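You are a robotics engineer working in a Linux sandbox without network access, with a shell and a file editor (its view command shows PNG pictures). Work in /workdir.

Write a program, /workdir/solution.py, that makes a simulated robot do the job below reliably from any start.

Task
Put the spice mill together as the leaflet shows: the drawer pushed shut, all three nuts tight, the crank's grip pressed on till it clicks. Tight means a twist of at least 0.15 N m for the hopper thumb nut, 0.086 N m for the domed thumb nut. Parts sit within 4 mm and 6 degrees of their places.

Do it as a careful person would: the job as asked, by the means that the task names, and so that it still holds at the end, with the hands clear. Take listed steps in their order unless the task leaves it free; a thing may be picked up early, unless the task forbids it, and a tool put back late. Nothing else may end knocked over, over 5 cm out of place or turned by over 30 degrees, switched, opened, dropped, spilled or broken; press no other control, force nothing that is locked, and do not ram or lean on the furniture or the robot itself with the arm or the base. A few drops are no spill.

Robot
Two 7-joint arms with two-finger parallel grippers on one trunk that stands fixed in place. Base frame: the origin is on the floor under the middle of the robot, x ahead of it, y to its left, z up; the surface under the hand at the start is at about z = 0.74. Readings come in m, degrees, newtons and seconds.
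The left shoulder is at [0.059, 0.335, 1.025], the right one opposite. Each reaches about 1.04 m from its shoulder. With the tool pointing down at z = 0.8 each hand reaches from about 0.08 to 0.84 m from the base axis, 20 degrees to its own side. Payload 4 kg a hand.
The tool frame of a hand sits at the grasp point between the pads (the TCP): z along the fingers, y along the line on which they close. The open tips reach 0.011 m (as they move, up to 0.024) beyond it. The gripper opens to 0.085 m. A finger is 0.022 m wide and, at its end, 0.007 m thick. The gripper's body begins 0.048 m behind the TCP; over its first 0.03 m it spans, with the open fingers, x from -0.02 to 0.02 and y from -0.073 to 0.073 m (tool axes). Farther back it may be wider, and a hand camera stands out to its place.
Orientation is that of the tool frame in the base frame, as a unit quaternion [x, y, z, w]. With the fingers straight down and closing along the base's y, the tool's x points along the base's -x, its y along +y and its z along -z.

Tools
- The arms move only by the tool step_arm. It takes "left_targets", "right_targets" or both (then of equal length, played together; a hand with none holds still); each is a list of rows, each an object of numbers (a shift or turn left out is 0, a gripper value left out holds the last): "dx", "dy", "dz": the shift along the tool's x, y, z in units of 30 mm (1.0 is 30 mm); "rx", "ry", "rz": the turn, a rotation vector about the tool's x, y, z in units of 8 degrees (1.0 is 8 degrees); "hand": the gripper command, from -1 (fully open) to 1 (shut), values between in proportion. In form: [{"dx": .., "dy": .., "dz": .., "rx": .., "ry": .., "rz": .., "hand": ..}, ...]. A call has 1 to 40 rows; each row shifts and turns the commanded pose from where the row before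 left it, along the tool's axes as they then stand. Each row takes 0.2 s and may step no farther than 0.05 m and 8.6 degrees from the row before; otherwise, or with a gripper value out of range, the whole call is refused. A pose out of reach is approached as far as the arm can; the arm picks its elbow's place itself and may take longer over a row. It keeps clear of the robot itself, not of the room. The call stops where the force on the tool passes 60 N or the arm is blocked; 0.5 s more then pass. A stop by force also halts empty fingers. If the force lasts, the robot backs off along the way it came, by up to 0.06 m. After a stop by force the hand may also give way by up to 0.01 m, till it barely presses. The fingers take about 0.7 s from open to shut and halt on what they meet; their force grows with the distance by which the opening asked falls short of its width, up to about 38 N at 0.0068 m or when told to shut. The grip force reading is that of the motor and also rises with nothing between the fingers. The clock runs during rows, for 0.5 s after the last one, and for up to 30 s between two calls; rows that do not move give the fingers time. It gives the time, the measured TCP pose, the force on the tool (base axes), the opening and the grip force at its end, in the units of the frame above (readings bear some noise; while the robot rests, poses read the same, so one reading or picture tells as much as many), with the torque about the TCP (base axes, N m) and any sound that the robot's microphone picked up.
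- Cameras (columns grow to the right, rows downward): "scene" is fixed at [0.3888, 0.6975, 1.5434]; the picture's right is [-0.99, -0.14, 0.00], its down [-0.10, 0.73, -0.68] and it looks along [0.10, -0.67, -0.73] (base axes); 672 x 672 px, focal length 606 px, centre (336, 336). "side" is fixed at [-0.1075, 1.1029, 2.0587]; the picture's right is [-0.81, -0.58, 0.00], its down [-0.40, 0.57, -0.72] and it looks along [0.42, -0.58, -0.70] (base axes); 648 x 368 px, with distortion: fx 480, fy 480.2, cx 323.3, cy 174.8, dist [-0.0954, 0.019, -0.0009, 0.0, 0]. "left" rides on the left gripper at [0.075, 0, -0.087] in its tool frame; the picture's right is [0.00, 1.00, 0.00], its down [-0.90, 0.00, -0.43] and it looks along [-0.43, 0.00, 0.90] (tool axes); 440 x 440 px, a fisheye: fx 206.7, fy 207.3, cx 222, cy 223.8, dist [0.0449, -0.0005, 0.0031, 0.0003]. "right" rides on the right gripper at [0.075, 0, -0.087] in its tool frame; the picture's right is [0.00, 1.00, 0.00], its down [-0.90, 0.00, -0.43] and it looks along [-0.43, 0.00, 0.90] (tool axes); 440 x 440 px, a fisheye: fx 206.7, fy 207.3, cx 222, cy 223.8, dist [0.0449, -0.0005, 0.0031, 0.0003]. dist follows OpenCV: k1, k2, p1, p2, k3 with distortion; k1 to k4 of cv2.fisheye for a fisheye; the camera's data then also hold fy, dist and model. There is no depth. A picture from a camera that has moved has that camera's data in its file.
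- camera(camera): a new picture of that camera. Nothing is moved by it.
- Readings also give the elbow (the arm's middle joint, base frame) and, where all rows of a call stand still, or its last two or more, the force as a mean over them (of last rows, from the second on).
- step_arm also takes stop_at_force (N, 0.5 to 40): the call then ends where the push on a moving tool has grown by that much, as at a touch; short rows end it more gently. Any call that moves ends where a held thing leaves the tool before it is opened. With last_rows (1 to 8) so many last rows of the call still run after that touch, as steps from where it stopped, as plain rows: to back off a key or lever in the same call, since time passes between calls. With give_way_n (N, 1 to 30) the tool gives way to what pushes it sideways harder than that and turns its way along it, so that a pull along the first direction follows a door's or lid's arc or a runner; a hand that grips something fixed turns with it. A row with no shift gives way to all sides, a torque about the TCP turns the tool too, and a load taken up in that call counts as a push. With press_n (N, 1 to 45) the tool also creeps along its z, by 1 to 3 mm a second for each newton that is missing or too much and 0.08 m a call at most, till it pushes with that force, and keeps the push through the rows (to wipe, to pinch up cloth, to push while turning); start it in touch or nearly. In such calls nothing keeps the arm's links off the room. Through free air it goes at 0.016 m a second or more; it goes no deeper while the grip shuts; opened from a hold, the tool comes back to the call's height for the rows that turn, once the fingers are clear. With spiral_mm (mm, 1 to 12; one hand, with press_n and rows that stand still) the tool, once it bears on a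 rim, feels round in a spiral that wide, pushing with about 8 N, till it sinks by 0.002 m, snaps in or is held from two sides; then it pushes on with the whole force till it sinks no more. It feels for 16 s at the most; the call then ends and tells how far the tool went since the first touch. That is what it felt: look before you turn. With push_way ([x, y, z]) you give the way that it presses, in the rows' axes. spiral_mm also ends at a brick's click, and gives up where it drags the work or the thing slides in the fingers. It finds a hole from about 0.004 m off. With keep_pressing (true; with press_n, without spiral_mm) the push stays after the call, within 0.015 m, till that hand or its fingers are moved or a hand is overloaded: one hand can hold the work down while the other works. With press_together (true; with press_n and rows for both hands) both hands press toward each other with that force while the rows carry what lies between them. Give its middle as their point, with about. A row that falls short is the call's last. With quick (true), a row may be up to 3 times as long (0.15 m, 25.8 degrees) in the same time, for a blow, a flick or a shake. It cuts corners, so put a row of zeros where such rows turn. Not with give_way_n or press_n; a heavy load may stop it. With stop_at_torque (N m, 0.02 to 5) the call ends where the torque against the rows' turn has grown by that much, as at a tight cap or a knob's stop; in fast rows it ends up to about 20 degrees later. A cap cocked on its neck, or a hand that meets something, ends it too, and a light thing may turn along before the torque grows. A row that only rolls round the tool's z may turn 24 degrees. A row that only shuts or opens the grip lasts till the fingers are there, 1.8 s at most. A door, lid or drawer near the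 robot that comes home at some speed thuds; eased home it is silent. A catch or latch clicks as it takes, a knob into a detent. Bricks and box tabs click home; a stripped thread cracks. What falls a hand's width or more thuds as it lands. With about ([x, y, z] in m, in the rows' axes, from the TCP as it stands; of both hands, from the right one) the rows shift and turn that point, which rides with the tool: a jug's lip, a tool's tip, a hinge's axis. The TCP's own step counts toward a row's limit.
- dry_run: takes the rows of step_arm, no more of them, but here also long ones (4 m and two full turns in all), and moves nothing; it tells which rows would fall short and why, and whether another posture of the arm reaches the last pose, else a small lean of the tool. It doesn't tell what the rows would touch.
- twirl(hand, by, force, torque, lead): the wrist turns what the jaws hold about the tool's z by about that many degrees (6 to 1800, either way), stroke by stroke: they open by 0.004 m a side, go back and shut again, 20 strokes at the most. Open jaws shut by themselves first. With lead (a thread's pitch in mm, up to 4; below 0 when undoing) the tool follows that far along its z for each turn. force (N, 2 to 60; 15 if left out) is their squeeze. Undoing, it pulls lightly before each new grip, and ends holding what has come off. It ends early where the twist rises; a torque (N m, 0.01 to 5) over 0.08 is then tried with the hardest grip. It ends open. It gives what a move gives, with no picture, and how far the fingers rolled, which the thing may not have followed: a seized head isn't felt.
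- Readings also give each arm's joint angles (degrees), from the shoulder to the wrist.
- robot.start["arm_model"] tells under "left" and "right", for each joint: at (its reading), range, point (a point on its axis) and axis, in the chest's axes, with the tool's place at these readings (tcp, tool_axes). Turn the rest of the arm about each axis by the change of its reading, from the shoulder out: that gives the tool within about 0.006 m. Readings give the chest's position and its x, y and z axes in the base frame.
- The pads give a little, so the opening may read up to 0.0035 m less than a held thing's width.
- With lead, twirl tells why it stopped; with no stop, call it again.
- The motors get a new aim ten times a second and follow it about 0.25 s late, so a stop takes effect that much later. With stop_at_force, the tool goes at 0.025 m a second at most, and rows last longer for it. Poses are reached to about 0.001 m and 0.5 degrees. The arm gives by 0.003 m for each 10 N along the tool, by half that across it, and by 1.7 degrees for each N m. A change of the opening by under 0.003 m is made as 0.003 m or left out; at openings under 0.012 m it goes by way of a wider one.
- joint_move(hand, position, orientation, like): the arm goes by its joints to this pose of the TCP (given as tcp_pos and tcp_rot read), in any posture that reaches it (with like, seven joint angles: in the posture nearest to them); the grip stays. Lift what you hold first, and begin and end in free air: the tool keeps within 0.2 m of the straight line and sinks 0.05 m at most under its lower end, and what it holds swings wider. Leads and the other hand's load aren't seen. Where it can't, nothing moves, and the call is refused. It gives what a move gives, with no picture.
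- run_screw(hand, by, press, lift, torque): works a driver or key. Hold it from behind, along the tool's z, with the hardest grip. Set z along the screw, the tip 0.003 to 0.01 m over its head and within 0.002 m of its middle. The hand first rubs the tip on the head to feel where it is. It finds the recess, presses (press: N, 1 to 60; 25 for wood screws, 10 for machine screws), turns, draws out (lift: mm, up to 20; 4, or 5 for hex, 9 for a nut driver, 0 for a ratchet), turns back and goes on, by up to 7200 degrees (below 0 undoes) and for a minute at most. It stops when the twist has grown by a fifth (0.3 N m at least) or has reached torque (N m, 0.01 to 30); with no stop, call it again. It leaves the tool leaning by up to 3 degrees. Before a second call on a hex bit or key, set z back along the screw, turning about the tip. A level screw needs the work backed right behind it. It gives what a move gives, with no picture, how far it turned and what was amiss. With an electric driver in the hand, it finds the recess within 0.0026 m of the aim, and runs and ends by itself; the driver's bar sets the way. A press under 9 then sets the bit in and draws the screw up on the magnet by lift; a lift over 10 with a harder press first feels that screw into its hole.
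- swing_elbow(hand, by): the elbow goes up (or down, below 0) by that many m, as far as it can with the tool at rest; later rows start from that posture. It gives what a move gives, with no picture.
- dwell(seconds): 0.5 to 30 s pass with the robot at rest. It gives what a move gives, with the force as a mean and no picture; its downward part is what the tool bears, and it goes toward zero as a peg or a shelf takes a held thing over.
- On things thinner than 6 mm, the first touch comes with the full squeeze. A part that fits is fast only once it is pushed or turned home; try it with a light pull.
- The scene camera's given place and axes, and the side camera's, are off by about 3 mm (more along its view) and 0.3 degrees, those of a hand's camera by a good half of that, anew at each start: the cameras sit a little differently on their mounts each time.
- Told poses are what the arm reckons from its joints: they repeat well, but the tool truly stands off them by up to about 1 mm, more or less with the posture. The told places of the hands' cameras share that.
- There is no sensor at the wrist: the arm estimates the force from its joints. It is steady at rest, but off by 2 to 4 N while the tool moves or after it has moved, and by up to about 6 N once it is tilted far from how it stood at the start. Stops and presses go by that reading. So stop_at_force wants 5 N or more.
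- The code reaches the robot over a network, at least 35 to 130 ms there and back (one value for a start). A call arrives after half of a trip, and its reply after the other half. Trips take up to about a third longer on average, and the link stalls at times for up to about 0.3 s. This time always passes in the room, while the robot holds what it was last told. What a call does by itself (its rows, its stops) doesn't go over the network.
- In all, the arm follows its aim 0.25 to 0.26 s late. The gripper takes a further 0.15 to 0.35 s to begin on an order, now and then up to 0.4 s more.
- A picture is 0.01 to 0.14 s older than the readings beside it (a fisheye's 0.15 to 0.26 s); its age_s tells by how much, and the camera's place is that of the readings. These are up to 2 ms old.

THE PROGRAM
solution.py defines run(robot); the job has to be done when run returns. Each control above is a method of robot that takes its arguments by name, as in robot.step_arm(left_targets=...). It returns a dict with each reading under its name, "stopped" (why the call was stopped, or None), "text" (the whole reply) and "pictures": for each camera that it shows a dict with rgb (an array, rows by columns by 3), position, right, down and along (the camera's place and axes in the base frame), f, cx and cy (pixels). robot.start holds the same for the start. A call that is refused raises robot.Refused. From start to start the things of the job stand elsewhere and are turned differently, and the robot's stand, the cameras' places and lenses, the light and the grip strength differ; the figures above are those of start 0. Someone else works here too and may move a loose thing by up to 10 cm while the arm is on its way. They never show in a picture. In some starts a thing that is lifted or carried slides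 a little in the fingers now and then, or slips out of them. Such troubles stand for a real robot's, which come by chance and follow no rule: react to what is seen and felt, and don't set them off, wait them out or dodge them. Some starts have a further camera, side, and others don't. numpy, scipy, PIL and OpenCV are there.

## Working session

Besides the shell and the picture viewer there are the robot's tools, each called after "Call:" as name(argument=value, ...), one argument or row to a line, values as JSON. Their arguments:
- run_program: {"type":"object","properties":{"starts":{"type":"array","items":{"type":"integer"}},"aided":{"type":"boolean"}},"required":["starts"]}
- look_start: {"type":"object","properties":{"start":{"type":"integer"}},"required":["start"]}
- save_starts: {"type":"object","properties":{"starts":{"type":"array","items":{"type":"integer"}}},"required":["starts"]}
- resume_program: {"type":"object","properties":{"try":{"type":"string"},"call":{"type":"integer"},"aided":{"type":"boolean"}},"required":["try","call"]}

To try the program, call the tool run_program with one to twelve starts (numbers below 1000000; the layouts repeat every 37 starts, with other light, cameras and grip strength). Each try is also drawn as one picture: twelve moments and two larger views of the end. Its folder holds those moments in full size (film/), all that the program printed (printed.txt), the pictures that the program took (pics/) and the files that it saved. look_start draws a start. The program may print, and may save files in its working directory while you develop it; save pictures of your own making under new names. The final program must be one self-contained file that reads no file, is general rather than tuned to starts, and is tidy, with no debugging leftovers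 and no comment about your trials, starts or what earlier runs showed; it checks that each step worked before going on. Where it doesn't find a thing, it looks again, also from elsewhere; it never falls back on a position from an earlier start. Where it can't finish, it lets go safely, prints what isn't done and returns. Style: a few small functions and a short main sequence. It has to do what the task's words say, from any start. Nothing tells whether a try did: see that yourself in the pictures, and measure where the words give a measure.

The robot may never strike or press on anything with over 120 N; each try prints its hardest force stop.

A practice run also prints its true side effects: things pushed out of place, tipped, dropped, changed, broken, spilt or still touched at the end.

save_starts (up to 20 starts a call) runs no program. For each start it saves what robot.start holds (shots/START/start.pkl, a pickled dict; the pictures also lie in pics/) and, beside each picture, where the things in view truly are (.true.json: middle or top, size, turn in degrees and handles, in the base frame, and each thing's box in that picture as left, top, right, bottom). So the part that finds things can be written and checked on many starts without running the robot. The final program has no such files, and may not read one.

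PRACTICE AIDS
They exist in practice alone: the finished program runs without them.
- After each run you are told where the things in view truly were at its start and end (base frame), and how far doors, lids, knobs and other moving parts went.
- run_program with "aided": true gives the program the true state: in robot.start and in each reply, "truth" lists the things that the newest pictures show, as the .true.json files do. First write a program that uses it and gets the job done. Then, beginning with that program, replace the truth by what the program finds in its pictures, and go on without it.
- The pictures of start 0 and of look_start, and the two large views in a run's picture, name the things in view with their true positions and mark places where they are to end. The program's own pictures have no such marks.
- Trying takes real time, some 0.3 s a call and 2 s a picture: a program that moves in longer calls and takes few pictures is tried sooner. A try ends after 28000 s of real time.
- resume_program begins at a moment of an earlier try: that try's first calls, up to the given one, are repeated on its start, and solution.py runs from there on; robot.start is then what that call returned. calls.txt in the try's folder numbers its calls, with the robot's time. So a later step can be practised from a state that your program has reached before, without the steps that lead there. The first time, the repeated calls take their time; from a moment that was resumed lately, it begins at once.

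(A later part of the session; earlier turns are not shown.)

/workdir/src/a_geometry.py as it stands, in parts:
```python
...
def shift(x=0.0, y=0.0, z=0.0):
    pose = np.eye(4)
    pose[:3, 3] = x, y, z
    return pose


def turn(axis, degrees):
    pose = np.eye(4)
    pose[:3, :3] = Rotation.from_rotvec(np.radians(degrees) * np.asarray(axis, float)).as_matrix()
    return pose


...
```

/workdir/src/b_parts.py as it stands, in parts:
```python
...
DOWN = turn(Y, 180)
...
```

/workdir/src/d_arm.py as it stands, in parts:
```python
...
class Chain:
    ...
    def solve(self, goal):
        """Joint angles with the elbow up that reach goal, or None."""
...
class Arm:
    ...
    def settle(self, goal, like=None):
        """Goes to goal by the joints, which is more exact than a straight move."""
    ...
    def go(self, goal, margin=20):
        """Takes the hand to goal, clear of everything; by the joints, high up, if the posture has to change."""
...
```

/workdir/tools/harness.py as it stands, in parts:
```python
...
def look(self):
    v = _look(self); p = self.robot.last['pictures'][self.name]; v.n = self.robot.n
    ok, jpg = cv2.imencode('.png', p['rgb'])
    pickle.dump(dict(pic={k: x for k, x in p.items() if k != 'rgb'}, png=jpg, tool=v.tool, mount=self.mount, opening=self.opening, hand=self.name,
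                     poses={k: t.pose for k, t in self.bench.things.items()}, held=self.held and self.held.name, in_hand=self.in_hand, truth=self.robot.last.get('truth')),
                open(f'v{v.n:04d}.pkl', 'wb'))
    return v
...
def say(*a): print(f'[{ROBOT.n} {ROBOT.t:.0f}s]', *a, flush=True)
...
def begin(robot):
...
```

```bash
cd /workdir; cat exp/e1.py exp/e2.py exp/e3.py exp/e5.py exp/e6.py; cat runs/021_start27/log.txt runs/022_start27/log.txt; cat runs/022_start27/printed.txt | tail -30; ls runs/022_start27 shots/27 shots/27/pics pics
```

```text
def run(robot):
    bench, arms = begin(robot); L, R = arms; T = bench.things; case = bench.case
    seed_from_truth(bench)
    try:
        for a in arms[::-1]:
            V = []
            for dy in (0, 60):
                a.go(shift(case.pose[0, 3] - 20, case.pose[1, 3] + (dy + 120) * a.side, 930) @ turn(Z, -130 - dy) @ DOWN); V.append(a.look())
            a.calibrate(V); say('mount', a.mount[:3, 3] - CAMERA_MOUNT[:3, 3])
            refine(bench, case, V, 1)
            if a is R: park(a)
        ckpt(bench, arms, 'start')
        d = T['drawer']; home = shift(0, -6, FLOOR)
        h = choose(L, d, case.pose @ shift(0, -45, FLOOR))
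        pick(L, d, h)
        L.go(case.pose @ shift(0, -135, FLOOR + 1) @ inv(L.in_hand), 8)
        v = L.look(); refit(L, v, (1, .3, .3, 2, 2, .5)); refine(bench, case, [v], 1)
        L.settle(case.pose @ shift(0, -125, FLOOR + 1.2) @ inv(L.in_hand))
        v = L.look(); refit(L, v, (1, .3, .3, 2, 2, .5)); refine(bench, case, [v], 1)
        L.settle(case.pose @ shift(0, -125, FLOOR + 1.2) @ inv(L.in_hand)); say(rel(L))
        ckpt(bench, arms, 'drawer_front')
        for y in (-105, -80, -48):
            L.line(case.pose @ shift(0, y, FLOOR + 1.2) @ inv(L.in_hand), 4, stop_at_force=6); say(rel(L), force(L), L.stopped)
            v = L.look(); refit(L, v, (1, .3, .3, 2, 2, .5)); refine(bench, case, [v], 1)
        release(L); L.rise(60)
        v = L.look(); refine(bench, case, [v], 1); refine(bench, d, [v], 1); say(P(inv(case.pose) @ d.pose))
        ckpt(bench, arms, 'drawer_half')
        show_truth(bench)
    except Exception: traceback.print_exc(file=sys.stdout)
def lower(arm, seat, start, tag, below=2):
    bench, thing = arm.bench, arm.held; case = bench.case
    at = lambda dz: case.pose @ shift(z=dz) @ seat @ inv(arm.in_hand)
    arm.go(at(start + 8), 10); arm.settle(at(start + 4))
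    v = arm.look(); refit(arm, v); refine(bench, case, [v], 1)
    arm.settle(at(start + 2))
    v = arm.look(); refit(arm, v); refine(bench, case, [v], 1)
    arm.settle(at(start + 2)); say('above', rel(arm), force(arm))
    ckpt(bench, ARMS, tag + '_above')
    arm.line(at(-below), 3, stop_at_force=5); say('down', rel(arm), force(arm), arm.stopped)
    v = arm.look(); refit(arm, v); refine(bench, case, [v], 1); say('seen', rel(arm))
def both_choose(thing, goal):
    for a in ARMS[::1 if thing.pose[1, 3] > 0 else -1]:
        try: return a, choose(a, thing, goal)
        except TypeError: pass
def run(robot):
    global ARMS
    bench, arms = begin(robot); L, R = ARMS = arms; T = bench.things; case = bench.case; d = T['drawer']
    try:
        L.rise(100); L.settle(L.aim, L.chain.solve(L.aim))
        L.set_fingers(0)
        def pusher(y, side): return case.pose @ shift(0, y, 29) @ turn(X, 20) @ turn(Z, 90 * side) @ DOWN @ shift(11 * side, 0, -(24 - 6))
        y0 = (inv(case.pose) @ d.pose)[1, 3] - 70
        side = 1 if L.chain.solve(pusher(y0, 1)) is not None else -1
        say('side', side, L.chain.solve(pusher(y0, 1)), L.chain.solve(pusher(y0, -1)), L.clearance(pusher(y0 - 8, side)))
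        L.go(pusher(y0 - 10, side), 10); L.look()
        L.line(pusher(-76 + 3, side), 4, stop_at_force=8); say('pushed', force(L), L.stopped, L.reply['text'][-300:])
        L.line(pusher(-105, side))
        v = L.look(); d.pose = case.pose @ shift(0, -6, FLOOR); refine(bench, case, [v], 1); refine(bench, d, [v], 1); say(P(inv(case.pose) @ d.pose))
        d.seat = inv(case.pose) @ d.pose
        show_truth(bench)
        for name, seat, start in [('ring', shift(z=DECK), 6), ('spindle', shift(z=DECK), 16), ('hopper', shift(z=DECK) @ turn(Z, 45), 46)]:
            t = T[name]
            if name == 'hopper': park(L)
            if not t.period: t.pose = shift(*t.pose[:3, 3])
            a = R if name == 'hopper' else L
            opts = [(s, h) for s in ([seat @ turn(Z, k) for k in ((0, 180) if t.period else (0, 90, 180, 270))]) for h in holds(t)[::1 if t.period else 6]]
            def cost(o):
                js = [a.chain.solve(p @ o[1]) for p in (t.pose, case.pose @ o[0])]
                return 1e9 if any(j is None for j in js) else sum(abs(j[6]) for j in js) - 20 * min(10, bench.clearance(t.pose @ o[1], t.width + 14, without=(t,)), 0) 
            seat, h = min(opts, key=cost)
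            pick(a, t, h); lower(a, seat, start, name); release(a, seat); a.rise(50)
            v = a.look(); refine(bench, case, [v], 1); refine(bench, t, [v], 1); say(P(inv(case.pose) @ t.pose))
            ckpt(bench, arms, name); show_truth(bench)
    except Exception: traceback.print_exc(file=sys.stdout)
def lower(arm, seat, start, tag, below=2):
    bench, thing = arm.bench, arm.held; case = bench.case
    at = lambda dz: case.pose @ shift(z=dz) @ seat @ inv(arm.in_hand)
    arm.go(at(start + 5), 10)
    v = arm.look(); refit(arm, v); refine(bench, case, [v], .01)
    arm.settle(at(start + 2))
    v = arm.look(); refit(arm, v); refine(bench, case, [v], .01)
    arm.settle(at(start + 2)); say('above', rel(arm), force(arm))
    ckpt(bench, ARMS, tag + '_above')
    arm.line(at(-below), 3, stop_at_force=5); say('down', rel(arm), force(arm), arm.stopped)
    v = arm.look(); refit(arm, v); refine(bench, case, [v], .01); say('seen', rel(arm))
def both_choose(thing, goal):
    for a in ARMS[::1 if thing.pose[1, 3] > 0 else -1]:
        try: return a, choose(a, thing, goal)
        except TypeError: pass
def run(robot):
    global ARMS
    bench, arms = begin(robot); L, R = ARMS = arms; T = bench.things; case = bench.case; d = T['drawer']
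    try:
        bench.put(case, at_height(case.pose, 752)); L.aim = shift(z=-3) @ L.aim
        for name, seat, start in [('spindle', shift(z=DECK), 16), ('hopper', shift(z=DECK) @ turn(Z, 45), 46)]:
            t = T[name]
            if name == 'hopper': park(L)
            if not t.period: t.pose = shift(*t.pose[:3, 3])
            a = R if name == 'hopper' else L
            opts = [(s, h) for s in ([seat @ turn(Z, k) for k in ((0, 180) if t.period else (0, 90, 180, 270))]) for h in holds(t)[::1 if t.period else 6]]
            def cost(o):
                js = [a.chain.solve(p @ o[1]) for p in (t.pose, case.pose @ o[0])]
                return 1e9 if any(j is None for j in js) else sum(abs(j[6]) for j in js) - 20 * min(10, bench.clearance(t.pose @ o[1], t.width + 14, without=(t,)), 0) 
            seat, h = min(opts, key=cost)
            pick(a, t, h); lower(a, seat, start, name); release(a, seat); a.rise(50)
            v = a.look(); refine(bench, case, [v], .01); refine(bench, t, [v], 1); say(P(inv(case.pose) @ t.pose))
            ckpt(bench, arms, name); show_truth(bench)
    except Exception: traceback.print_exc(file=sys.stdout)
def run(robot):
    global ARMS
    bench, arms = begin(robot); L, R = ARMS = arms; T = bench.things; case = bench.case; d = T['drawer']
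    try:
        t = T['second nut']; a = R
        seat = shift(-STUD, -STUD, DECK + 4) @ turn(Z, 45)
        at = lambda dz: case.pose @ shift(z=dz) @ seat @ inv(a.in_hand)
        for z in (12, 10, 8, 6, 4):
            a.line(at(z), 1, stop_at_force=5); say('down', z, rel(a), force(a), a.stopped)
        a.follow([a.aim] * 4, press_n=4); say('press', rel(a), txt(a), a.joints)
        a.look()
        t.seat = seat
        for k in range(5):
            a.read(ROBOT.twirl(hand=a.name, by=360, lead=1.0, force=15, torque=0.17)); a.aim = a.pose; say('twirl', rel(a), txt(a), a.opening, a.joints)
            t.pose = case.pose @ shift(z=(inv(case.pose) @ a.pose @ a.in_hand)[2, 3] - 70) @ seat; held, a.held = a.held, None
            v = a.look(); refine(bench, t, [v], 2); a.held = held
            show_truth(bench)
            if a.stopped: break
    except Exception: traceback.print_exc(file=sys.stdout)
def run(robot):
    global ARMS
    bench, arms = begin(robot); L, R = ARMS = arms; T = bench.things; case = bench.case; d = T['drawer']
    try:
        t = T['second nut']; a = R; a.aim = a.pose; ROBOT.n = 168
        seat = shift(-STUD, -STUD, DECK + 4) @ turn(Z, 45); t.seat = seat
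        for k in range(2):
            a.read(ROBOT.twirl(hand=a.name, by=720, lead=1.0, force=15, torque=0.2)); a.aim = a.pose; say('twirl', rel(a), txt(a), a.opening, a.joints)
            say(a.reply['text'][:600] if k == 0 else '')
            t.pose = case.pose @ seat; held, a.held = a.held, None
            v = a.look(); refine(bench, t, [v], 2); a.held = held
            show_truth(bench)
        a.held = None
        ckpt(bench, arms, 'nut1')
    except Exception: traceback.print_exc(file=sys.stdout)
[252 0s] (np.float64(-1.3122111835856647), 30, 180, 30) ([np.float64(0.0), np.float64(0.0), np.float64(18.803847577293368), np.float64(19.9985870644565)], [array([ 44.5,  52.1, -20. , 124.3,  94.8,  62.9,   8.7]), array([-11.5,  36.1, -20. , 137.4,   5.9, -18.9,  21.9])])
[257 506s] [ 486.  -138.2  760.4] yaw 155.5 tilt 78.0 to 156 (np.float64(0.7662913503716775), 57)
[260 512s] gripped 26.8
[262 513s] in hand grip [-0.2  0.1  0.8] [0.  0.8 0. ] support 0.77 42
[266 521s] in hand grip [-0.1 -0.1  0.3] [-0.   0.1 -0. ] support 0.85 41
[267 523s] [ 480.2 -230.   751.8] yaw 30.1 tilt 0.2 None
[270 525s] ([0.481, -0.231, 0.77], -141.0, 0)
[277 539s] [ 27.   45.  -20.   65.1  14.7  72.3 -16. ]
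[283 593s] twirl [530.2 -20.3 919.9] yaw -91.5 tilt 179.7 to -162 ({'stopped': 'the twist at the wrist rose to the torque asked for', 'time': 592.9, 'fingers rolled': 417.0, 'strokes': 5}, [0.11, 0.34, 0.01], [2.5, -0.4, -0.6]) 36.4 [24.7, 46.0, -25.2, 64.6, 18.4, 73.1, 43.1]
    truth case [531. -19. 794.] -89.0 0 belief-truth [-1.1 -1.4  0.4]
    truth drawer [517. -18. 782.] -89.0 0 belief-truth [-6.5 -1.8 -0.4]
    truth hopper [531. -20. 845.] 136.0 0 belief-truth [-1.9 -0.1  0.3]
    truth crank [529. -62. 890.] -92.0 0 belief-truth [-0.5 -0.3 -0.3]
    truth spindle [531. -20. 861.] 171.0 0 belief-truth [-0.6 -0.2 -0.3]
    truth ring [532. -20. 826.] 91.0 0 belief-truth [-2.3 -0.2 -0.1]
    truth domed nut [531. -20. 902.] 74.0 0 belief-truth [-0.4  0.   6.4]
[285 615s] twirl [533.2 -20.2 919.7] yaw -91.5 tilt 179.7 to -109 ({'stopped': None, 'time': 614.6, 'fingers rolled': 180.0, 'strokes': 3}, [-0.06, 0.23, 0.04], [1.5, 0.9, -0.2]) 35.6 [25.5, 45.9, -23.0, 64.3, 16.9, 72.9, 44.5]
    truth case [533. -20. 794.] -89.0 0 belief-truth [-3.1 -0.4  0.4]
    truth drawer [519. -20. 782.] -89.0 0 belief-truth [-8.5  0.2 -0.4]
    truth hopper [533. -21. 845.] 136.0 0 belief-truth [-3.9  0.9  0.3]
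    truth crank [530. -62. 890.] -95.0 0 belief-truth [-1.5 -0.3 -0.3]
    truth spindle [534. -21. 861.] 168.0 0 belief-truth [-3.6  0.8 -0.3]
    truth ring [534. -21. 826.] 91.0 0 belief-truth [-4.3  0.8 -0.1]
    truth domed nut [534. -21. 902.] 12.0 0 belief-truth [-3.4  1.   6.4]
    truth case [533. -20. 794.] -89.0 0 belief-truth [-3.1 -0.4  0.4]
    truth drawer [519. -20. 782.] -89.0 0 belief-truth [-8.5  0.2 -0.4]
    truth hopper [533. -21. 845.] 136.0 0 belief-truth [-3.9  0.9  0.3]
    truth crank [530. -62. 890.] -95.0 0 belief-truth [-1.5 -0.3 -0.3]
    truth spindle [534. -21. 861.] 168.0 0 belief-truth [-3.6  0.8 -0.3]
    truth ring [534. -21. 826.] 91.0 0 belief-truth [-4.3  0.8 -0.1]
    truth domed nut [534. -21. 902.] 12.0 0 belief-truth [-3.4  1.   6.4]
[298 635s] refine grip [ 480.  -230.5  752. ] yaw -0.0 tilt 0.0 moved [-0.3 -0.5  0. ] support 0.76 85
[300 637s] refine grip [ 480.1 -230.8  752. ] yaw -0.0 tilt 0.0 moved [ 0.1 -0.3  0. ] support 0.75 90
[303 641s] gripped 26.4 24.6
[305 642s] in hand grip [ 0.2 -0.1 -0. ] [ 0. -0.  0.] support 0.73 64
[309 646s] in hand grip [ 0.2 -0.  -0. ] [0.  0.2 0. ] support 0.71 65
[309 646s] refine crank [533.2 -20.5 879.6] yaw -95.3 tilt 0.0 moved [ 2.9 -0.4 -0.2] support 0.68 276
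[311 648s] in hand grip [ 0.1  0.  -0. ] [ 0.   0.2 -0. ] support 0.69 66
[311 648s] refine crank [533.5 -20.5 879.4] yaw -95.4 tilt 0.0 moved [ 0.3 -0.  -0.2] support 0.66 269
[312 649s] checkpoint grip_above
[313 651s] down [86.1 -0.1  5.9] [-0.7, -1.0, 2.4] None
[316 653s] press 6 [86.7  0.5  2.6] ({'stopped': None, 'time': 653.0}, [-0.13, -0.11, -0.03], [-0.9, -3.7, 3.6]) ([0.526, -0.107, 0.9], -146.0, 0) ([0.53, -0.064, 0.887], -95.0, 4)
[319 655s] press 10 [88.5  1.7  0.2] ({'stopped': None, 'time': 654.7}, [-0.27, 0.1, 0.0], [0.4, -4.5, 8.2]) ([0.527, -0.109, 0.897], -146.0, 0) ([0.53, -0.066, 0.886], -94.0, 6)
[322 656s] press 15 [89.   3.1 -1.3] ({'stopped': None, 'time': 656.4}, [-0.19, 0.1, -0.03], [-0.5, -7.0, 14.2]) ([0.528, -0.109, 0.896], -146.0, 0) ([0.53, -0.067, 0.886], -93.0, 7)
[325 658s] press 20 [89.4  3.1 -7.7] ({'stopped': None, 'time': 658.0}, [-0.03, 0.03, -0.06], [0.2, -7.7, 16.0]) ([0.527, -0.11, 0.895], -146.0, 1) ([0.53, -0.067, 0.885], -93.0, 8)
[328 660s] press 25 [ 89.7   3.6 -17.7] ({'stopped': None, 'time': 659.7}, [0.05, -0.03, 0.02], [-1.4, -8.8, 18.4]) ([0.526, -0.112, 0.893], -146.0, 3) ([0.529, -0.068, 0.884], -93.0, 9)
[331 661s] press 30 [ 90.7   3.8 -20.6] ({'stopped': None, 'time': 661.4}, [0.58, -0.07, 0.26], [-4.3, -12.9, 27.6]) ([0.526, -0.113, 0.89], -146.0, 4) ([0.528, -0.07, 0.883], -93.0, 11)
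    truth case [534. -16. 794.] -89.0 0 belief-truth [-4.1 -4.4  0.4]
    truth drawer [520. -16. 782.] -89.0 0 belief-truth [-9.5 -3.8 -0.4]
    truth hopper [534. -17. 845.] 136.0 0 belief-truth [-4.9 -3.1  0.3]
    truth crank [533. -61. 888.] -92.0 4 belief-truth [-3.3 -1.6  1.3]
    truth spindle [534. -17. 862.] 172.0 4 belief-truth [-3.6 -3.2 -1.3]
    truth ring [534. -15. 826.] 91.0 0 belief-truth [-4.3 -5.2 -0.1]
    truth grip [ 532. -105.  900.] -141.0 4 belief-truth [ -3.2  -6.4 -23. ]
    truth domed nut [534. -20. 903.] 16.0 4 belief-truth [-3.4  0.   5.4]
[314 651s] down [85.4 -0.1 21. ] ({'stopped': None, 'time': 651.3}, [0.09, 0.1, -0.05], [0.6, 0.0, 0.2]) (0.918, 0.89, 0, np.float64(14.0)) []
[316 652s] down [85.4  0.1 18.9] ({'stopped': None, 'time': 652.5}, [0.05, -0.1, -0.06], [-0.7, 0.0, -0.1]) (0.916, 0.89, 0, np.float64(12.0)) []
[318 654s] down [85.5 -0.  16.7] ({'stopped': None, 'time': 653.7}, [0.02, -0.17, -0.04], [-1.0, 0.3, -0.2]) (0.914, 0.89, 0, np.float64(10.0)) []
[320 655s] down [85.7  0.1 14.5] ({'stopped': None, 'time': 654.9}, [-0.07, -0.15, -0.02], [-0.3, 0.9, -1.0]) (0.912, 0.89, 0, np.float64(8.0)) []
[322 656s] down [85.5  0.3 12.4] ({'stopped': None, 'time': 656.1}, [-0.08, -0.13, -0.03], [-0.1, 1.0, -0.3]) (0.91, 0.89, 0, np.float64(6.0)) []
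[324 657s] down [84.8 -0.4 10.6] ({'stopped': None, 'time': 657.4}, [0.07, -0.16, -0.06], [-0.1, 0.2, -0.4]) (0.908, 0.89, 0, np.float64(4.0)) []
[326 659s] down [84.6 -0.5  8.7] ({'stopped': None, 'time': 658.6}, [0.12, -0.13, 0.0], [0.0, -0.2, -0.1]) (0.906, 0.89, 0, np.float64(2.0)) []
[328 660s] down [85.6 -0.2  7. ] ({'stopped': None, 'time': 659.8}, [0.04, -0.16, 0.04], [-0.2, -1.2, 1.5]) (0.904, 0.889, 1, np.float64(1.8)) []
[330 661s] down [85.4  0.1  5.6] ({'stopped': None, 'time': 661.0}, [-0.08, -0.12, 0.05], [-0.1, -2.0, 3.1]) (0.903, 0.889, 2, np.float64(1.5)) []
[332 662s] down [86.2  0.1  3.6] ({'stopped': None, 'time': 662.2}, [-0.02, -0.07, 0.01], [0.3, -3.0, 3.7]) (0.901, 0.888, 4, np.float64(2.0)) []
[334 664s] down [87.1  0.4  2.2] ({'stopped': None, 'time': 663.5}, [0.09, -0.05, -0.01], [-0.1, -4.8, 5.1]) (0.899, 0.887, 5, np.float64(1.7)) []
[336 665s] down [87.9  1.   1.3] ({'stopped': None, 'time': 664.7}, [-0.01, -0.02, 0.0], [-0.1, -6.1, 7.8]) (0.899, 0.887, 5, np.float64(1.7)) []
[338 666s] down [88.   1.6  0.7] ({'stopped': None, 'time': 665.9}, [0.04, -0.05, -0.02], [0.3, -6.3, 9.4]) (0.898, 0.886, 6, np.float64(2.5)) []
[340 667s] up [87.9  0.8  1.2] ({'stopped': None, 'time': 667.3}, [-0.02, 0.01, -0.03], [0.9, -5.1, 5.0]) (0.898, 0.887, 6, np.float64(1.5))
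[342 669s] up [87.   0.   1.9] ({'stopped': None, 'time': 668.7}, [-0.06, -0.06, -0.04], [0.5, -4.1, 3.6]) (0.899, 0.887, 5, np.float64(1.7))
[344 670s] up [85.4 -0.2  3.9] ({'stopped': None, 'time': 670.1}, [0.06, -0.24, 0.02], [-0.4, -2.1, 0.9]) (0.901, 0.888, 4, np.float64(2.0))
[346 672s] up [84.8 -0.3  7.1] ({'stopped': None, 'time': 671.5}, [-0.04, -0.2, 0.01], [-0.5, 0.7, 0.1]) (0.904, 0.888, 3, np.float64(4.3))
[348 673s] up [84.9 -0.2 10.2] ({'stopped': None, 'time': 673.0}, [0.11, -0.18, -0.04], [-0.4, -0.2, 0.2]) (0.907, 0.888, 3, np.float64(7.3))
[350 674s] up [84.9 -0.4 12.2] ({'stopped': None, 'time': 674.4}, [0.07, -0.2, -0.1], [-0.4, 0.1, -0.6]) (0.909, 0.888, 3, np.float64(9.3))
[352 676s] up [84.9 -0.5 15. ] ({'stopped': None, 'time': 675.8}, [0.16, -0.07, -0.03], [0.2, -0.7, 0.4]) (0.912, 0.888, 3, np.float64(12.3))
pics:

runs/022_start27:
calllog.txt
calls.txt
film
film.png
log.txt
pics
printed.txt
solution.py

shots/27:
pics
start.pkl

shots/27/pics:
000_left.json
000_left.png
000_left.true.json
000_right.json
000_right.png
000_right.true.json
000_scene.json
000_scene.png
000_scene.true.json
000_side.json
000_side.png
000_side.true.json
```

View /workdir/start0/pics/000_scene.png

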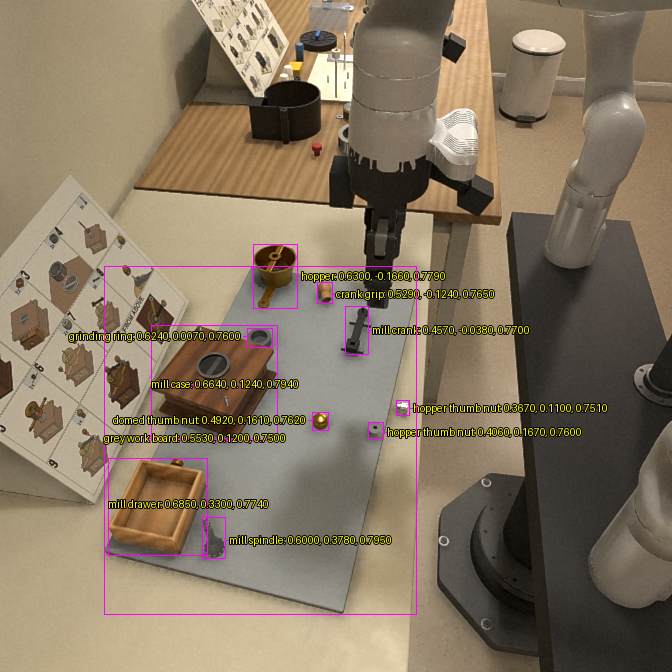

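```bash
cd /workdir; cat > exp/s1.py <<'EOF'
def run(robot):
    global ARMS
    bench, arms = begin(robot); L, R = ARMS = arms
    t0 = time.time()
    try:
        pickle.dump({k: robot.start[k] for k in ('arm_model', 'chest axes', 'chest position', 'truth')}, open('start_info.pkl', 'wb'))
        for a in arms: a.look()
        for a in arms: a.settle(shift(330, 430 * a.side, 1020) @ turn(Z, 110 * a.side) @ DOWN, a.chain.solve(shift(330, 430 * a.side, 1020) @ turn(Z, 110 * a.side) @ DOWN))
        for a in arms:
            for x, y, yaw in ((380, 270, 140), (610, 270, 120), (610, 70, 110), (380, 70, 150)):
                a.go(shift(x, y * a.side, 900) @ turn(Z, yaw * a.side) @ DOWN); a.look()
            a.go(shift(330, 430 * a.side, 1020) @ turn(Z, 110 * a.side) @ DOWN)
        ROBOT.camera(camera='scene'); pickle.dump(ROBOT.truth, open('end_truth.pkl', 'wb'))
    except Exception: traceback.print_exc(file=sys.stdout)
    say('wall', t0, time.time(), time.time() - t0, time.process_time())
EOF
./b s1
```

```text
820 lines
```

Call:
run_program(
  starts=[0,1,2,3,4,5,6,7,8,9,10,11],
  aided=true,
)

```text
start 0: the program ran to its end; ended at 55 s after 43 calls; force stops 0; side effects: none; picture: runs/023_start0/film.png
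truly, at the start (base frame, m): mill case middle [0.664, 0.124, 0.794], turned 76.0 degrees; mill drawer middle [0.685, 0.33, 0.774], turned -3.0 degrees; grinding ring middle [0.624, 0.007, 0.76], turned 91.0 degrees; mill spindle middle [0.6, 0.378, 0.795], turned 96.0 degrees; hopper middle [0.63, -0.166, 0.779], turned -96.0 degrees; mill crank middle [0.457, -0.038, 0.77], turned -96.0 degrees; hopper thumb nut middle [0.367, 0.11, 0.751], turned -96.0 degrees; hopper thumb nut middle [0.406, 0.167, 0.76], turned -137.0 degrees; domed thumb nut middle [0.492, 0.161, 0.762], turned -119.0 degrees; crank grip middle [0.529, -0.124, 0.765], turned 111.0 degrees; grey work board middle [0.553, 0.12, 0.75], turned -96.0 degrees
truly, at the end (base frame, m): mill case middle [0.664, 0.124, 0.794], turned 76.0 degrees; mill drawer middle [0.685, 0.33, 0.774], turned -3.0 degrees; grinding ring middle [0.624, 0.007, 0.76], turned 91.0 degrees; mill spindle middle [0.6, 0.378, 0.795], turned 96.0 degrees; hopper middle [0.63, -0.166, 0.779], turned -96.0 degrees; mill crank middle [0.457, -0.038, 0.77], turned -96.0 degrees; hopper thumb nut middle [0.367, 0.11, 0.751], turned -96.0 degrees; hopper thumb nut middle [0.406, 0.167, 0.76], turned -137.0 degrees; domed thumb nut middle [0.492, 0.161, 0.762], turned -119.0 degrees; crank grip middle [0.529, -0.124, 0.765], turned 111.0 degrees; impeller middle [0.529, -0.695, 0.758], turned -90.0 degrees

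start 1: the program ran to its end; ended at 57 s after 43 calls; force stops 0; side effects: none; picture: runs/023_start1/film.png
truly, at the start (base frame, m): mill case middle [0.56, 0.15, 0.794], turned -90.0 degrees; mill drawer middle [0.481, 0.351, 0.774], turned 67.0 degrees; grinding ring middle [0.699, 0.374, 0.756], turned -16.0 degrees; mill spindle middle [0.431, 0.211, 0.795], turned -176.0 degrees; hopper middle [0.59, -0.054, 0.779], turned -99.0 degrees; mill crank middle [0.447, -0.018, 0.77], turned -90.0 degrees; hopper thumb nut middle [0.744, 0.114, 0.748], turned 89.0 degrees; hopper thumb nut middle [0.486, 0.003, 0.76], turned -37.0 degrees; domed thumb nut middle [0.49, -0.094, 0.762], turned -168.0 degrees; crank grip middle [0.442, -0.228, 0.753], turned -140.0 degrees; grey work board middle [0.525, 0.149, 0.75], turned -90.0 degrees
truly, at the end (base frame, m): mill case middle [0.56, 0.15, 0.794], turned -90.0 degrees; mill drawer middle [0.481, 0.351, 0.774], turned 67.0 degrees; grinding ring middle [0.699, 0.374, 0.756], turned -16.0 degrees; mill spindle middle [0.431, 0.211, 0.795], turned -176.0 degrees; hopper middle [0.59, -0.054, 0.779], turned -99.0 degrees; mill crank middle [0.447, -0.018, 0.77], turned -90.0 degrees; hopper thumb nut middle [0.744, 0.114, 0.748], turned 89.0 degrees; hopper thumb nut middle [0.486, 0.003, 0.76], turned -37.0 degrees; domed thumb nut middle [0.49, -0.094, 0.762], turned -168.0 degrees; crank grip middle [0.442, -0.228, 0.753], turned -140.0 degrees; impeller middle [0.529, -0.645, 0.758], turned -90.0 degrees; impeller thumb nut middle [0.629, -0.59, 0.754], turned -90.0 degrees; grey work board middle [0.525, 0.149, 0.75], turned -90.0 degrees

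start 2: the program ran to its end; ended at 53 s after 43 calls; force stops 0; side effects: none; picture: runs/023_start2/film.png
truly, at the start (base frame, m): mill case middle [0.578, 0.143, 0.794], turned -90.0 degrees; mill drawer middle [0.402, 0.262, 0.774], turned -39.0 degrees; grinding ring middle [0.605, 0.023, 0.76], turned -108.0 degrees; mill spindle middle [0.753, 0.208, 0.775], turned -163.0 degrees; hopper middle [0.611, -0.089, 0.779], turned -8.0 degrees; mill crank middle [0.464, -0.024, 0.77], turned -90.0 degrees; hopper thumb nut middle [0.576, 0.264, 0.76], turned 4.0 degrees; hopper thumb nut middle [0.405, -0.147, 0.76], turned -83.0 degrees; domed thumb nut middle [0.473, -0.255, 0.75], turned -168.0 degrees; crank grip middle [0.56, -0.259, 0.753], turned 102.0 degrees; grey work board middle [0.543, 0.143, 0.75], turned -90.0 degrees
truly, at the end (base frame, m): mill case middle [0.578, 0.143, 0.794], turned -90.0 degrees; mill drawer middle [0.402, 0.262, 0.774], turned -39.0 degrees; grinding ring middle [0.605, 0.023, 0.76], turned -108.0 degrees; mill spindle middle [0.753, 0.208, 0.775], turned -163.0 degrees; hopper middle [0.611, -0.089, 0.779], turned -8.0 degrees; mill crank middle [0.464, -0.024, 0.77], turned -90.0 degrees; hopper thumb nut middle [0.576, 0.264, 0.76], turned 4.0 degrees; hopper thumb nut middle [0.405, -0.147, 0.76], turned -83.0 degrees; domed thumb nut middle [0.473, -0.255, 0.75], turned -168.0 degrees; crank grip middle [0.56, -0.259, 0.753], turned 102.0 degrees; impeller middle [0.529, -0.695, 0.758], turned -90.0 degrees; impeller thumb nut middle [0.629, -0.64, 0.754], turned -90.0 degrees

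start 3: the program ran to its end; ended at 51 s after 43 calls; force stops 0; side effects: none; picture: runs/023_start3/film.png
truly, at the start (base frame, m): mill case middle [0.514, -0.008, 0.794], turned -22.0 degrees; mill drawer middle [0.466, 0.163, 0.774], turned -102.0 degrees; grinding ring middle [0.781, 0.219, 0.754], turned 158.0 degrees; mill spindle middle [0.688, 0.036, 0.795], turned -145.0 degrees; hopper middle [0.746, -0.092, 0.779], turned -102.0 degrees; mill crank middle [0.512, -0.179, 0.77], turned -91.0 degrees; hopper thumb nut middle [0.43, -0.179, 0.76], turned -97.0 degrees; hopper thumb nut middle [0.782, -0.228, 0.748], turned 108.0 degrees; domed thumb nut middle [0.563, -0.372, 0.75], turned 18.0 degrees; crank grip middle [0.43, -0.13, 0.765], turned -169.0 degrees; grey work board middle [0.594, -0.014, 0.75], turned -91.0 degrees
truly, at the end (base frame, m): mill case middle [0.514, -0.008, 0.794], turned -22.0 degrees; mill drawer middle [0.466, 0.163, 0.774], turned -102.0 degrees; grinding ring middle [0.781, 0.219, 0.754], turned 158.0 degrees; mill spindle middle [0.688, 0.036, 0.795], turned -145.0 degrees; hopper middle [0.746, -0.092, 0.779], turned -102.0 degrees; mill crank middle [0.512, -0.179, 0.77], turned -91.0 degrees; hopper thumb nut middle [0.43, -0.179, 0.76], turned -97.0 degrees; hopper thumb nut middle [0.782, -0.228, 0.748], turned 108.0 degrees; domed thumb nut middle [0.563, -0.372, 0.75], turned 18.0 degrees; crank grip middle [0.43, -0.13, 0.765], turned -169.0 degrees

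start 4: the program ran to its end; ended at 57 s after 43 calls; force stops 0; side effects: none; picture: runs/023_start4/film.png
truly, at the start (base frame, m): mill case middle [0.559, 0.001, 0.794], turned -91.0 degrees; mill drawer middle [0.525, 0.182, 0.774], turned -14.0 degrees; grinding ring middle [0.529, -0.114, 0.76], turned -1.0 degrees; mill spindle middle [0.65, 0.214, 0.795], turned -106.0 degrees; hopper middle [0.552, -0.32, 0.776], turned -32.0 degrees; mill crank middle [0.441, -0.164, 0.77], turned -91.0 degrees; hopper thumb nut middle [0.427, -0.286, 0.76], turned -27.0 degrees; hopper thumb nut middle [0.741, 0.029, 0.748], turned -111.0 degrees; domed thumb nut middle [0.373, -0.157, 0.762], turned 140.0 degrees; crank grip middle [0.676, -0.011, 0.764], turned 15.0 degrees; grey work board middle [0.524, 0.001, 0.75], turned -91.0 degrees
truly, at the end (base frame, m): mill case middle [0.559, 0.001, 0.794], turned -91.0 degrees; mill drawer middle [0.525, 0.182, 0.774], turned -14.0 degrees; grinding ring middle [0.529, -0.114, 0.76], turned -1.0 degrees; mill spindle middle [0.65, 0.214, 0.795], turned -106.0 degrees; hopper middle [0.552, -0.32, 0.776], turned -32.0 degrees; mill crank middle [0.441, -0.164, 0.77], turned -91.0 degrees; hopper thumb nut middle [0.427, -0.286, 0.76], turned -27.0 degrees; hopper thumb nut middle [0.741, 0.029, 0.748], turned -111.0 degrees; domed thumb nut middle [0.373, -0.157, 0.762], turned 140.0 degrees; crank grip middle [0.676, -0.011, 0.764], turned 15.0 degrees

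start 5: the program ran to its end; ended at 53 s after 43 calls; force stops 0; side effects: none; picture: runs/023_start5/film.png
truly, at the start (base frame, m): mill case middle [0.681, 0.06, 0.794], turned 171.0 degrees; mill drawer middle [0.416, 0.027, 0.774], turned 171.0 degrees; grinding ring middle [0.477, 0.213, 0.76], turned -86.0 degrees; mill spindle middle [0.64, 0.376, 0.749], turned -172.0 degrees; hopper middle [0.485, -0.345, 0.774], turned 99.0 degrees; mill crank middle [0.489, -0.159, 0.77], turned -90.0 degrees; hopper thumb nut middle [0.644, -0.249, 0.76], turned 115.0 degrees; hopper thumb nut middle [0.681, -0.201, 0.76], turned 166.0 degrees; domed thumb nut middle [0.617, -0.188, 0.762], turned 164.0 degrees; crank grip middle [0.528, -0.099, 0.765], turned -169.0 degrees; grey work board middle [0.569, 0.007, 0.75], turned -90.0 degrees
truly, at the end (base frame, m): mill case middle [0.681, 0.06, 0.794], turned 171.0 degrees; mill drawer middle [0.416, 0.027, 0.774], turned 171.0 degrees; grinding ring middle [0.477, 0.213, 0.76], turned -86.0 degrees; mill spindle middle [0.64, 0.376, 0.749], turned -172.0 degrees; hopper middle [0.485, -0.345, 0.774], turned 99.0 degrees; mill crank middle [0.489, -0.159, 0.77], turned -90.0 degrees; hopper thumb nut middle [0.644, -0.249, 0.76], turned 115.0 degrees; hopper thumb nut middle [0.681, -0.201, 0.76], turned 166.0 degrees; domed thumb nut middle [0.617, -0.188, 0.762], turned 164.0 degrees; crank grip middle [0.528, -0.099, 0.765], turned -169.0 degrees

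start 6: the program ran to its end; ended at 53 s after 43 calls; force stops 0; side effects: none; picture: runs/023_start6/film.png
truly, at the start (base frame, m): mill case middle [0.575, 0.022, 0.794], turned -54.0 degrees; mill drawer middle [0.334, 0.202, 0.774], turned 161.0 degrees; grinding ring middle [0.574, 0.295, 0.76], turned -36.0 degrees; mill spindle middle [0.687, 0.17, 0.783], turned 113.0 degrees; hopper middle [0.616, -0.253, 0.779], turned -108.0 degrees; mill crank middle [0.411, -0.146, 0.77], turned -88.0 degrees; hopper thumb nut middle [0.376, 0.054, 0.76], turned -140.0 degrees; hopper thumb nut middle [0.338, -0.062, 0.76], turned 15.0 degrees; domed thumb nut middle [0.33, -0.142, 0.762], turned 40.0 degrees; crank grip middle [0.516, -0.328, 0.753], turned -77.0 degrees; grey work board middle [0.485, 0.024, 0.75], turned -88.0 degrees; leaflet middle [0.836, -0.011, 0.873], turned -86.0 degrees
truly, at the end (base frame, m): mill case middle [0.575, 0.022, 0.794], turned -54.0 degrees; mill drawer middle [0.334, 0.202, 0.774], turned 161.0 degrees; grinding ring middle [0.574, 0.295, 0.76], turned -36.0 degrees; mill spindle middle [0.687, 0.17, 0.783], turned 113.0 degrees; hopper middle [0.616, -0.253, 0.779], turned -108.0 degrees; mill crank middle [0.411, -0.146, 0.77], turned -88.0 degrees; hopper thumb nut middle [0.376, 0.054, 0.76], turned -140.0 degrees; hopper thumb nut middle [0.338, -0.062, 0.76], turned 15.0 degrees; domed thumb nut middle [0.33, -0.142, 0.762], turned 40.0 degrees; crank grip middle [0.516, -0.328, 0.753], turned -77.0 degrees; impeller middle [0.479, -0.745, 0.758], turned -90.0 degrees; impeller thumb nut middle [0.579, -0.69, 0.754], turned -90.0 degrees

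start 7: the program ran to its end; ended at 52 s after 43 calls; force stops 0; side effects: none; picture: runs/023_start7/film.png
truly, at the start (base frame, m): mill case middle [0.58, -0.017, 0.794], turned -95.0 degrees; mill drawer middle [0.472, 0.16, 0.774], turned 11.0 degrees; grinding ring middle [0.626, 0.269, 0.76], turned -149.0 degrees; mill spindle middle [0.774, 0.052, 0.749], turned -106.0 degrees; hopper middle [0.626, -0.301, 0.779], turned 64.0 degrees; mill crank middle [0.451, -0.174, 0.77], turned -95.0 degrees; hopper thumb nut middle [0.424, -0.345, 0.748], turned 90.0 degrees; hopper thumb nut middle [0.703, -0.056, 0.76], turned 123.0 degrees; domed thumb nut middle [0.469, -0.025, 0.762], turned 11.0 degrees; crank grip middle [0.369, -0.268, 0.765], turned -104.0 degrees; grey work board middle [0.545, -0.014, 0.75], turned -95.0 degrees
truly, at the end (base frame, m): mill case middle [0.58, -0.017, 0.794], turned -95.0 degrees; mill drawer middle [0.472, 0.16, 0.774], turned 11.0 degrees; grinding ring middle [0.626, 0.269, 0.76], turned -149.0 degrees; mill spindle middle [0.774, 0.052, 0.749], turned -106.0 degrees; hopper middle [0.626, -0.301, 0.779], turned 64.0 degrees; mill crank middle [0.451, -0.174, 0.77], turned -95.0 degrees; hopper thumb nut middle [0.424, -0.345, 0.748], turned 90.0 degrees; hopper thumb nut middle [0.703, -0.056, 0.76], turned 123.0 degrees; domed thumb nut middle [0.469, -0.025, 0.762], turned 11.0 degrees; crank grip middle [0.369, -0.268, 0.765], turned -104.0 degrees

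start 8: the program ran to its end; ended at 52 s after 43 calls; force stops 0; side effects: none; picture: runs/023_start8/film.png
truly, at the start (base frame, m): mill case middle [0.557, 0.076, 0.794], turned -89.0 degrees; mill drawer middle [0.512, 0.35, 0.774], turned 69.0 degrees; grinding ring middle [0.54, 0.237, 0.76], turned -162.0 degrees; mill spindle middle [0.735, 0.11, 0.748], turned 85.0 degrees; hopper middle [0.489, -0.259, 0.773], turned -173.0 degrees; mill crank middle [0.446, -0.093, 0.77], turned -89.0 degrees; hopper thumb nut middle [0.39, 0.125, 0.76], turned 57.0 degrees; hopper thumb nut middle [0.363, -0.167, 0.76], turned 131.0 degrees; domed thumb nut middle [0.689, -0.168, 0.762], turned 110.0 degrees; crank grip middle [0.454, 0.038, 0.765], turned -27.0 degrees; grey work board middle [0.522, 0.075, 0.75], turned -89.0 degrees
truly, at the end (base frame, m): mill case middle [0.557, 0.076, 0.794], turned -89.0 degrees; mill drawer middle [0.512, 0.35, 0.774], turned 69.0 degrees; grinding ring middle [0.54, 0.237, 0.76], turned -162.0 degrees; mill spindle middle [0.735, 0.11, 0.748], turned 85.0 degrees; hopper middle [0.489, -0.259, 0.773], turned -173.0 degrees; mill crank middle [0.446, -0.093, 0.77], turned -89.0 degrees; hopper thumb nut middle [0.39, 0.125, 0.76], turned 57.0 degrees; hopper thumb nut middle [0.363, -0.167, 0.76], turned 131.0 degrees; domed thumb nut middle [0.689, -0.168, 0.762], turned 110.0 degrees; crank grip middle [0.454, 0.038, 0.765], turned -27.0 degrees; impeller middle [0.529, -0.695, 0.758], turned -90.0 degrees; impeller thumb nut middle [0.629, -0.64, 0.754], turned -90.0 degrees

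start 9: the program ran to its end; ended at 51 s after 43 calls; force stops 0; side effects: none; picture: runs/023_start9/film.png
truly, at the start (base frame, m): mill case middle [0.545, -0.024, 0.794], turned -90.0 degrees; mill drawer middle [0.454, 0.202, 0.774], turned 146.0 degrees; grinding ring middle [0.659, 0.011, 0.76], turned 115.0 degrees; mill spindle middle [0.747, 0.218, 0.749], turned 94.0 degrees; hopper middle [0.587, -0.315, 0.779], turned -54.0 degrees; mill crank middle [0.43, -0.191, 0.77], turned -90.0 degrees; hopper thumb nut middle [0.463, -0.375, 0.748], turned -174.0 degrees; hopper thumb nut middle [0.357, -0.339, 0.748], turned 33.0 degrees; domed thumb nut middle [0.426, -0.03, 0.762], turned 84.0 degrees; crank grip middle [0.489, -0.133, 0.765], turned 73.0 degrees; grey work board middle [0.51, -0.024, 0.75], turned -90.0 degrees; leaflet middle [0.833, -0.042, 0.873], turned -87.0 degrees
truly, at the end (base frame, m): mill case middle [0.545, -0.024, 0.794], turned -90.0 degrees; mill drawer middle [0.454, 0.202, 0.774], turned 146.0 degrees; grinding ring middle [0.659, 0.011, 0.76], turned 115.0 degrees; mill spindle middle [0.747, 0.218, 0.749], turned 94.0 degrees; hopper middle [0.587, -0.315, 0.779], turned -54.0 degrees; mill crank middle [0.43, -0.191, 0.77], turned -90.0 degrees; hopper thumb nut middle [0.463, -0.375, 0.748], turned -174.0 degrees; hopper thumb nut middle [0.357, -0.339, 0.748], turned 33.0 degrees; domed thumb nut middle [0.426, -0.03, 0.762], turned 84.0 degrees; crank grip middle [0.489, -0.133, 0.765], turned 73.0 degrees

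start 10: the program ran to its end; ended at 60 s after 43 calls; force stops 0; side effects: none; picture: runs/023_start10/film.png
truly, at the start (base frame, m): mill case middle [0.662, 0.378, 0.794], turned 22.0 degrees; mill drawer middle [0.487, 0.163, 0.774], turned 164.0 degrees; grinding ring middle [0.643, -0.099, 0.76], turned 36.0 degrees; mill spindle middle [0.496, 0.308, 0.795], turned -55.0 degrees; hopper middle [0.696, 0.083, 0.779], turned 134.0 degrees; mill crank middle [0.555, -0.09, 0.77], turned -85.0 degrees; hopper thumb nut middle [0.659, 0.255, 0.76], turned 86.0 degrees; hopper thumb nut middle [0.516, -0.105, 0.76], turned -148.0 degrees; domed thumb nut middle [0.506, 0.006, 0.762], turned -105.0 degrees; crank grip middle [0.486, -0.313, 0.753], turned -148.0 degrees; grey work board middle [0.62, 0.083, 0.75], turned -85.0 degrees
truly, at the end (base frame, m): mill case middle [0.662, 0.378, 0.794], turned 22.0 degrees; mill drawer middle [0.487, 0.163, 0.774], turned 164.0 degrees; grinding ring middle [0.643, -0.099, 0.76], turned 36.0 degrees; mill spindle middle [0.496, 0.308, 0.795], turned -55.0 degrees; hopper middle [0.696, 0.083, 0.779], turned 134.0 degrees; mill crank middle [0.555, -0.09, 0.77], turned -85.0 degrees; hopper thumb nut middle [0.659, 0.255, 0.76], turned 86.0 degrees; hopper thumb nut middle [0.516, -0.105, 0.76], turned -148.0 degrees; domed thumb nut middle [0.506, 0.006, 0.762], turned -105.0 degrees; crank grip middle [0.486, -0.313, 0.753], turned -148.0 degrees

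start 11: the program ran to its end; ended at 53 s after 43 calls; force stops 0; side effects: none; picture: runs/023_start11/film.png
truly, at the start (base frame, m): mill case middle [0.686, 0.129, 0.794], turned 81.0 degrees; mill drawer middle [0.517, 0.048, 0.774], turned 2.0 degrees; grinding ring middle [0.761, 0.013, 0.76], turned 3.0 degrees; mill spindle middle [0.634, 0.253, 0.795], turned -167.0 degrees; hopper middle [0.716, -0.131, 0.779], turned -89.0 degrees; mill crank middle [0.545, -0.112, 0.77], turned -89.0 degrees; hopper thumb nut middle [0.466, -0.137, 0.76], turned 61.0 degrees; hopper thumb nut middle [0.528, -0.299, 0.748], turned -77.0 degrees; domed thumb nut middle [0.677, 0.004, 0.762], turned -17.0 degrees; crank grip middle [0.489, -0.211, 0.765], turned -133.0 degrees; grey work board middle [0.621, 0.057, 0.75], turned -89.0 degrees
truly, at the end (base frame, m): mill case middle [0.686, 0.129, 0.794], turned 81.0 degrees; mill drawer middle [0.517, 0.048, 0.774], turned 2.0 degrees; grinding ring middle [0.761, 0.013, 0.76], turned 3.0 degrees; mill spindle middle [0.634, 0.253, 0.795], turned -167.0 degrees; hopper middle [0.716, -0.131, 0.779], turned -89.0 degrees; mill crank middle [0.545, -0.112, 0.77], turned -89.0 degrees; hopper thumb nut middle [0.466, -0.137, 0.76], turned 61.0 degrees; hopper thumb nut middle [0.528, -0.299, 0.748], turned -77.0 degrees; domed thumb nut middle [0.677, 0.004, 0.762], turned -17.0 degrees; crank grip middle [0.489, -0.211, 0.765], turned -133.0 degrees
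```

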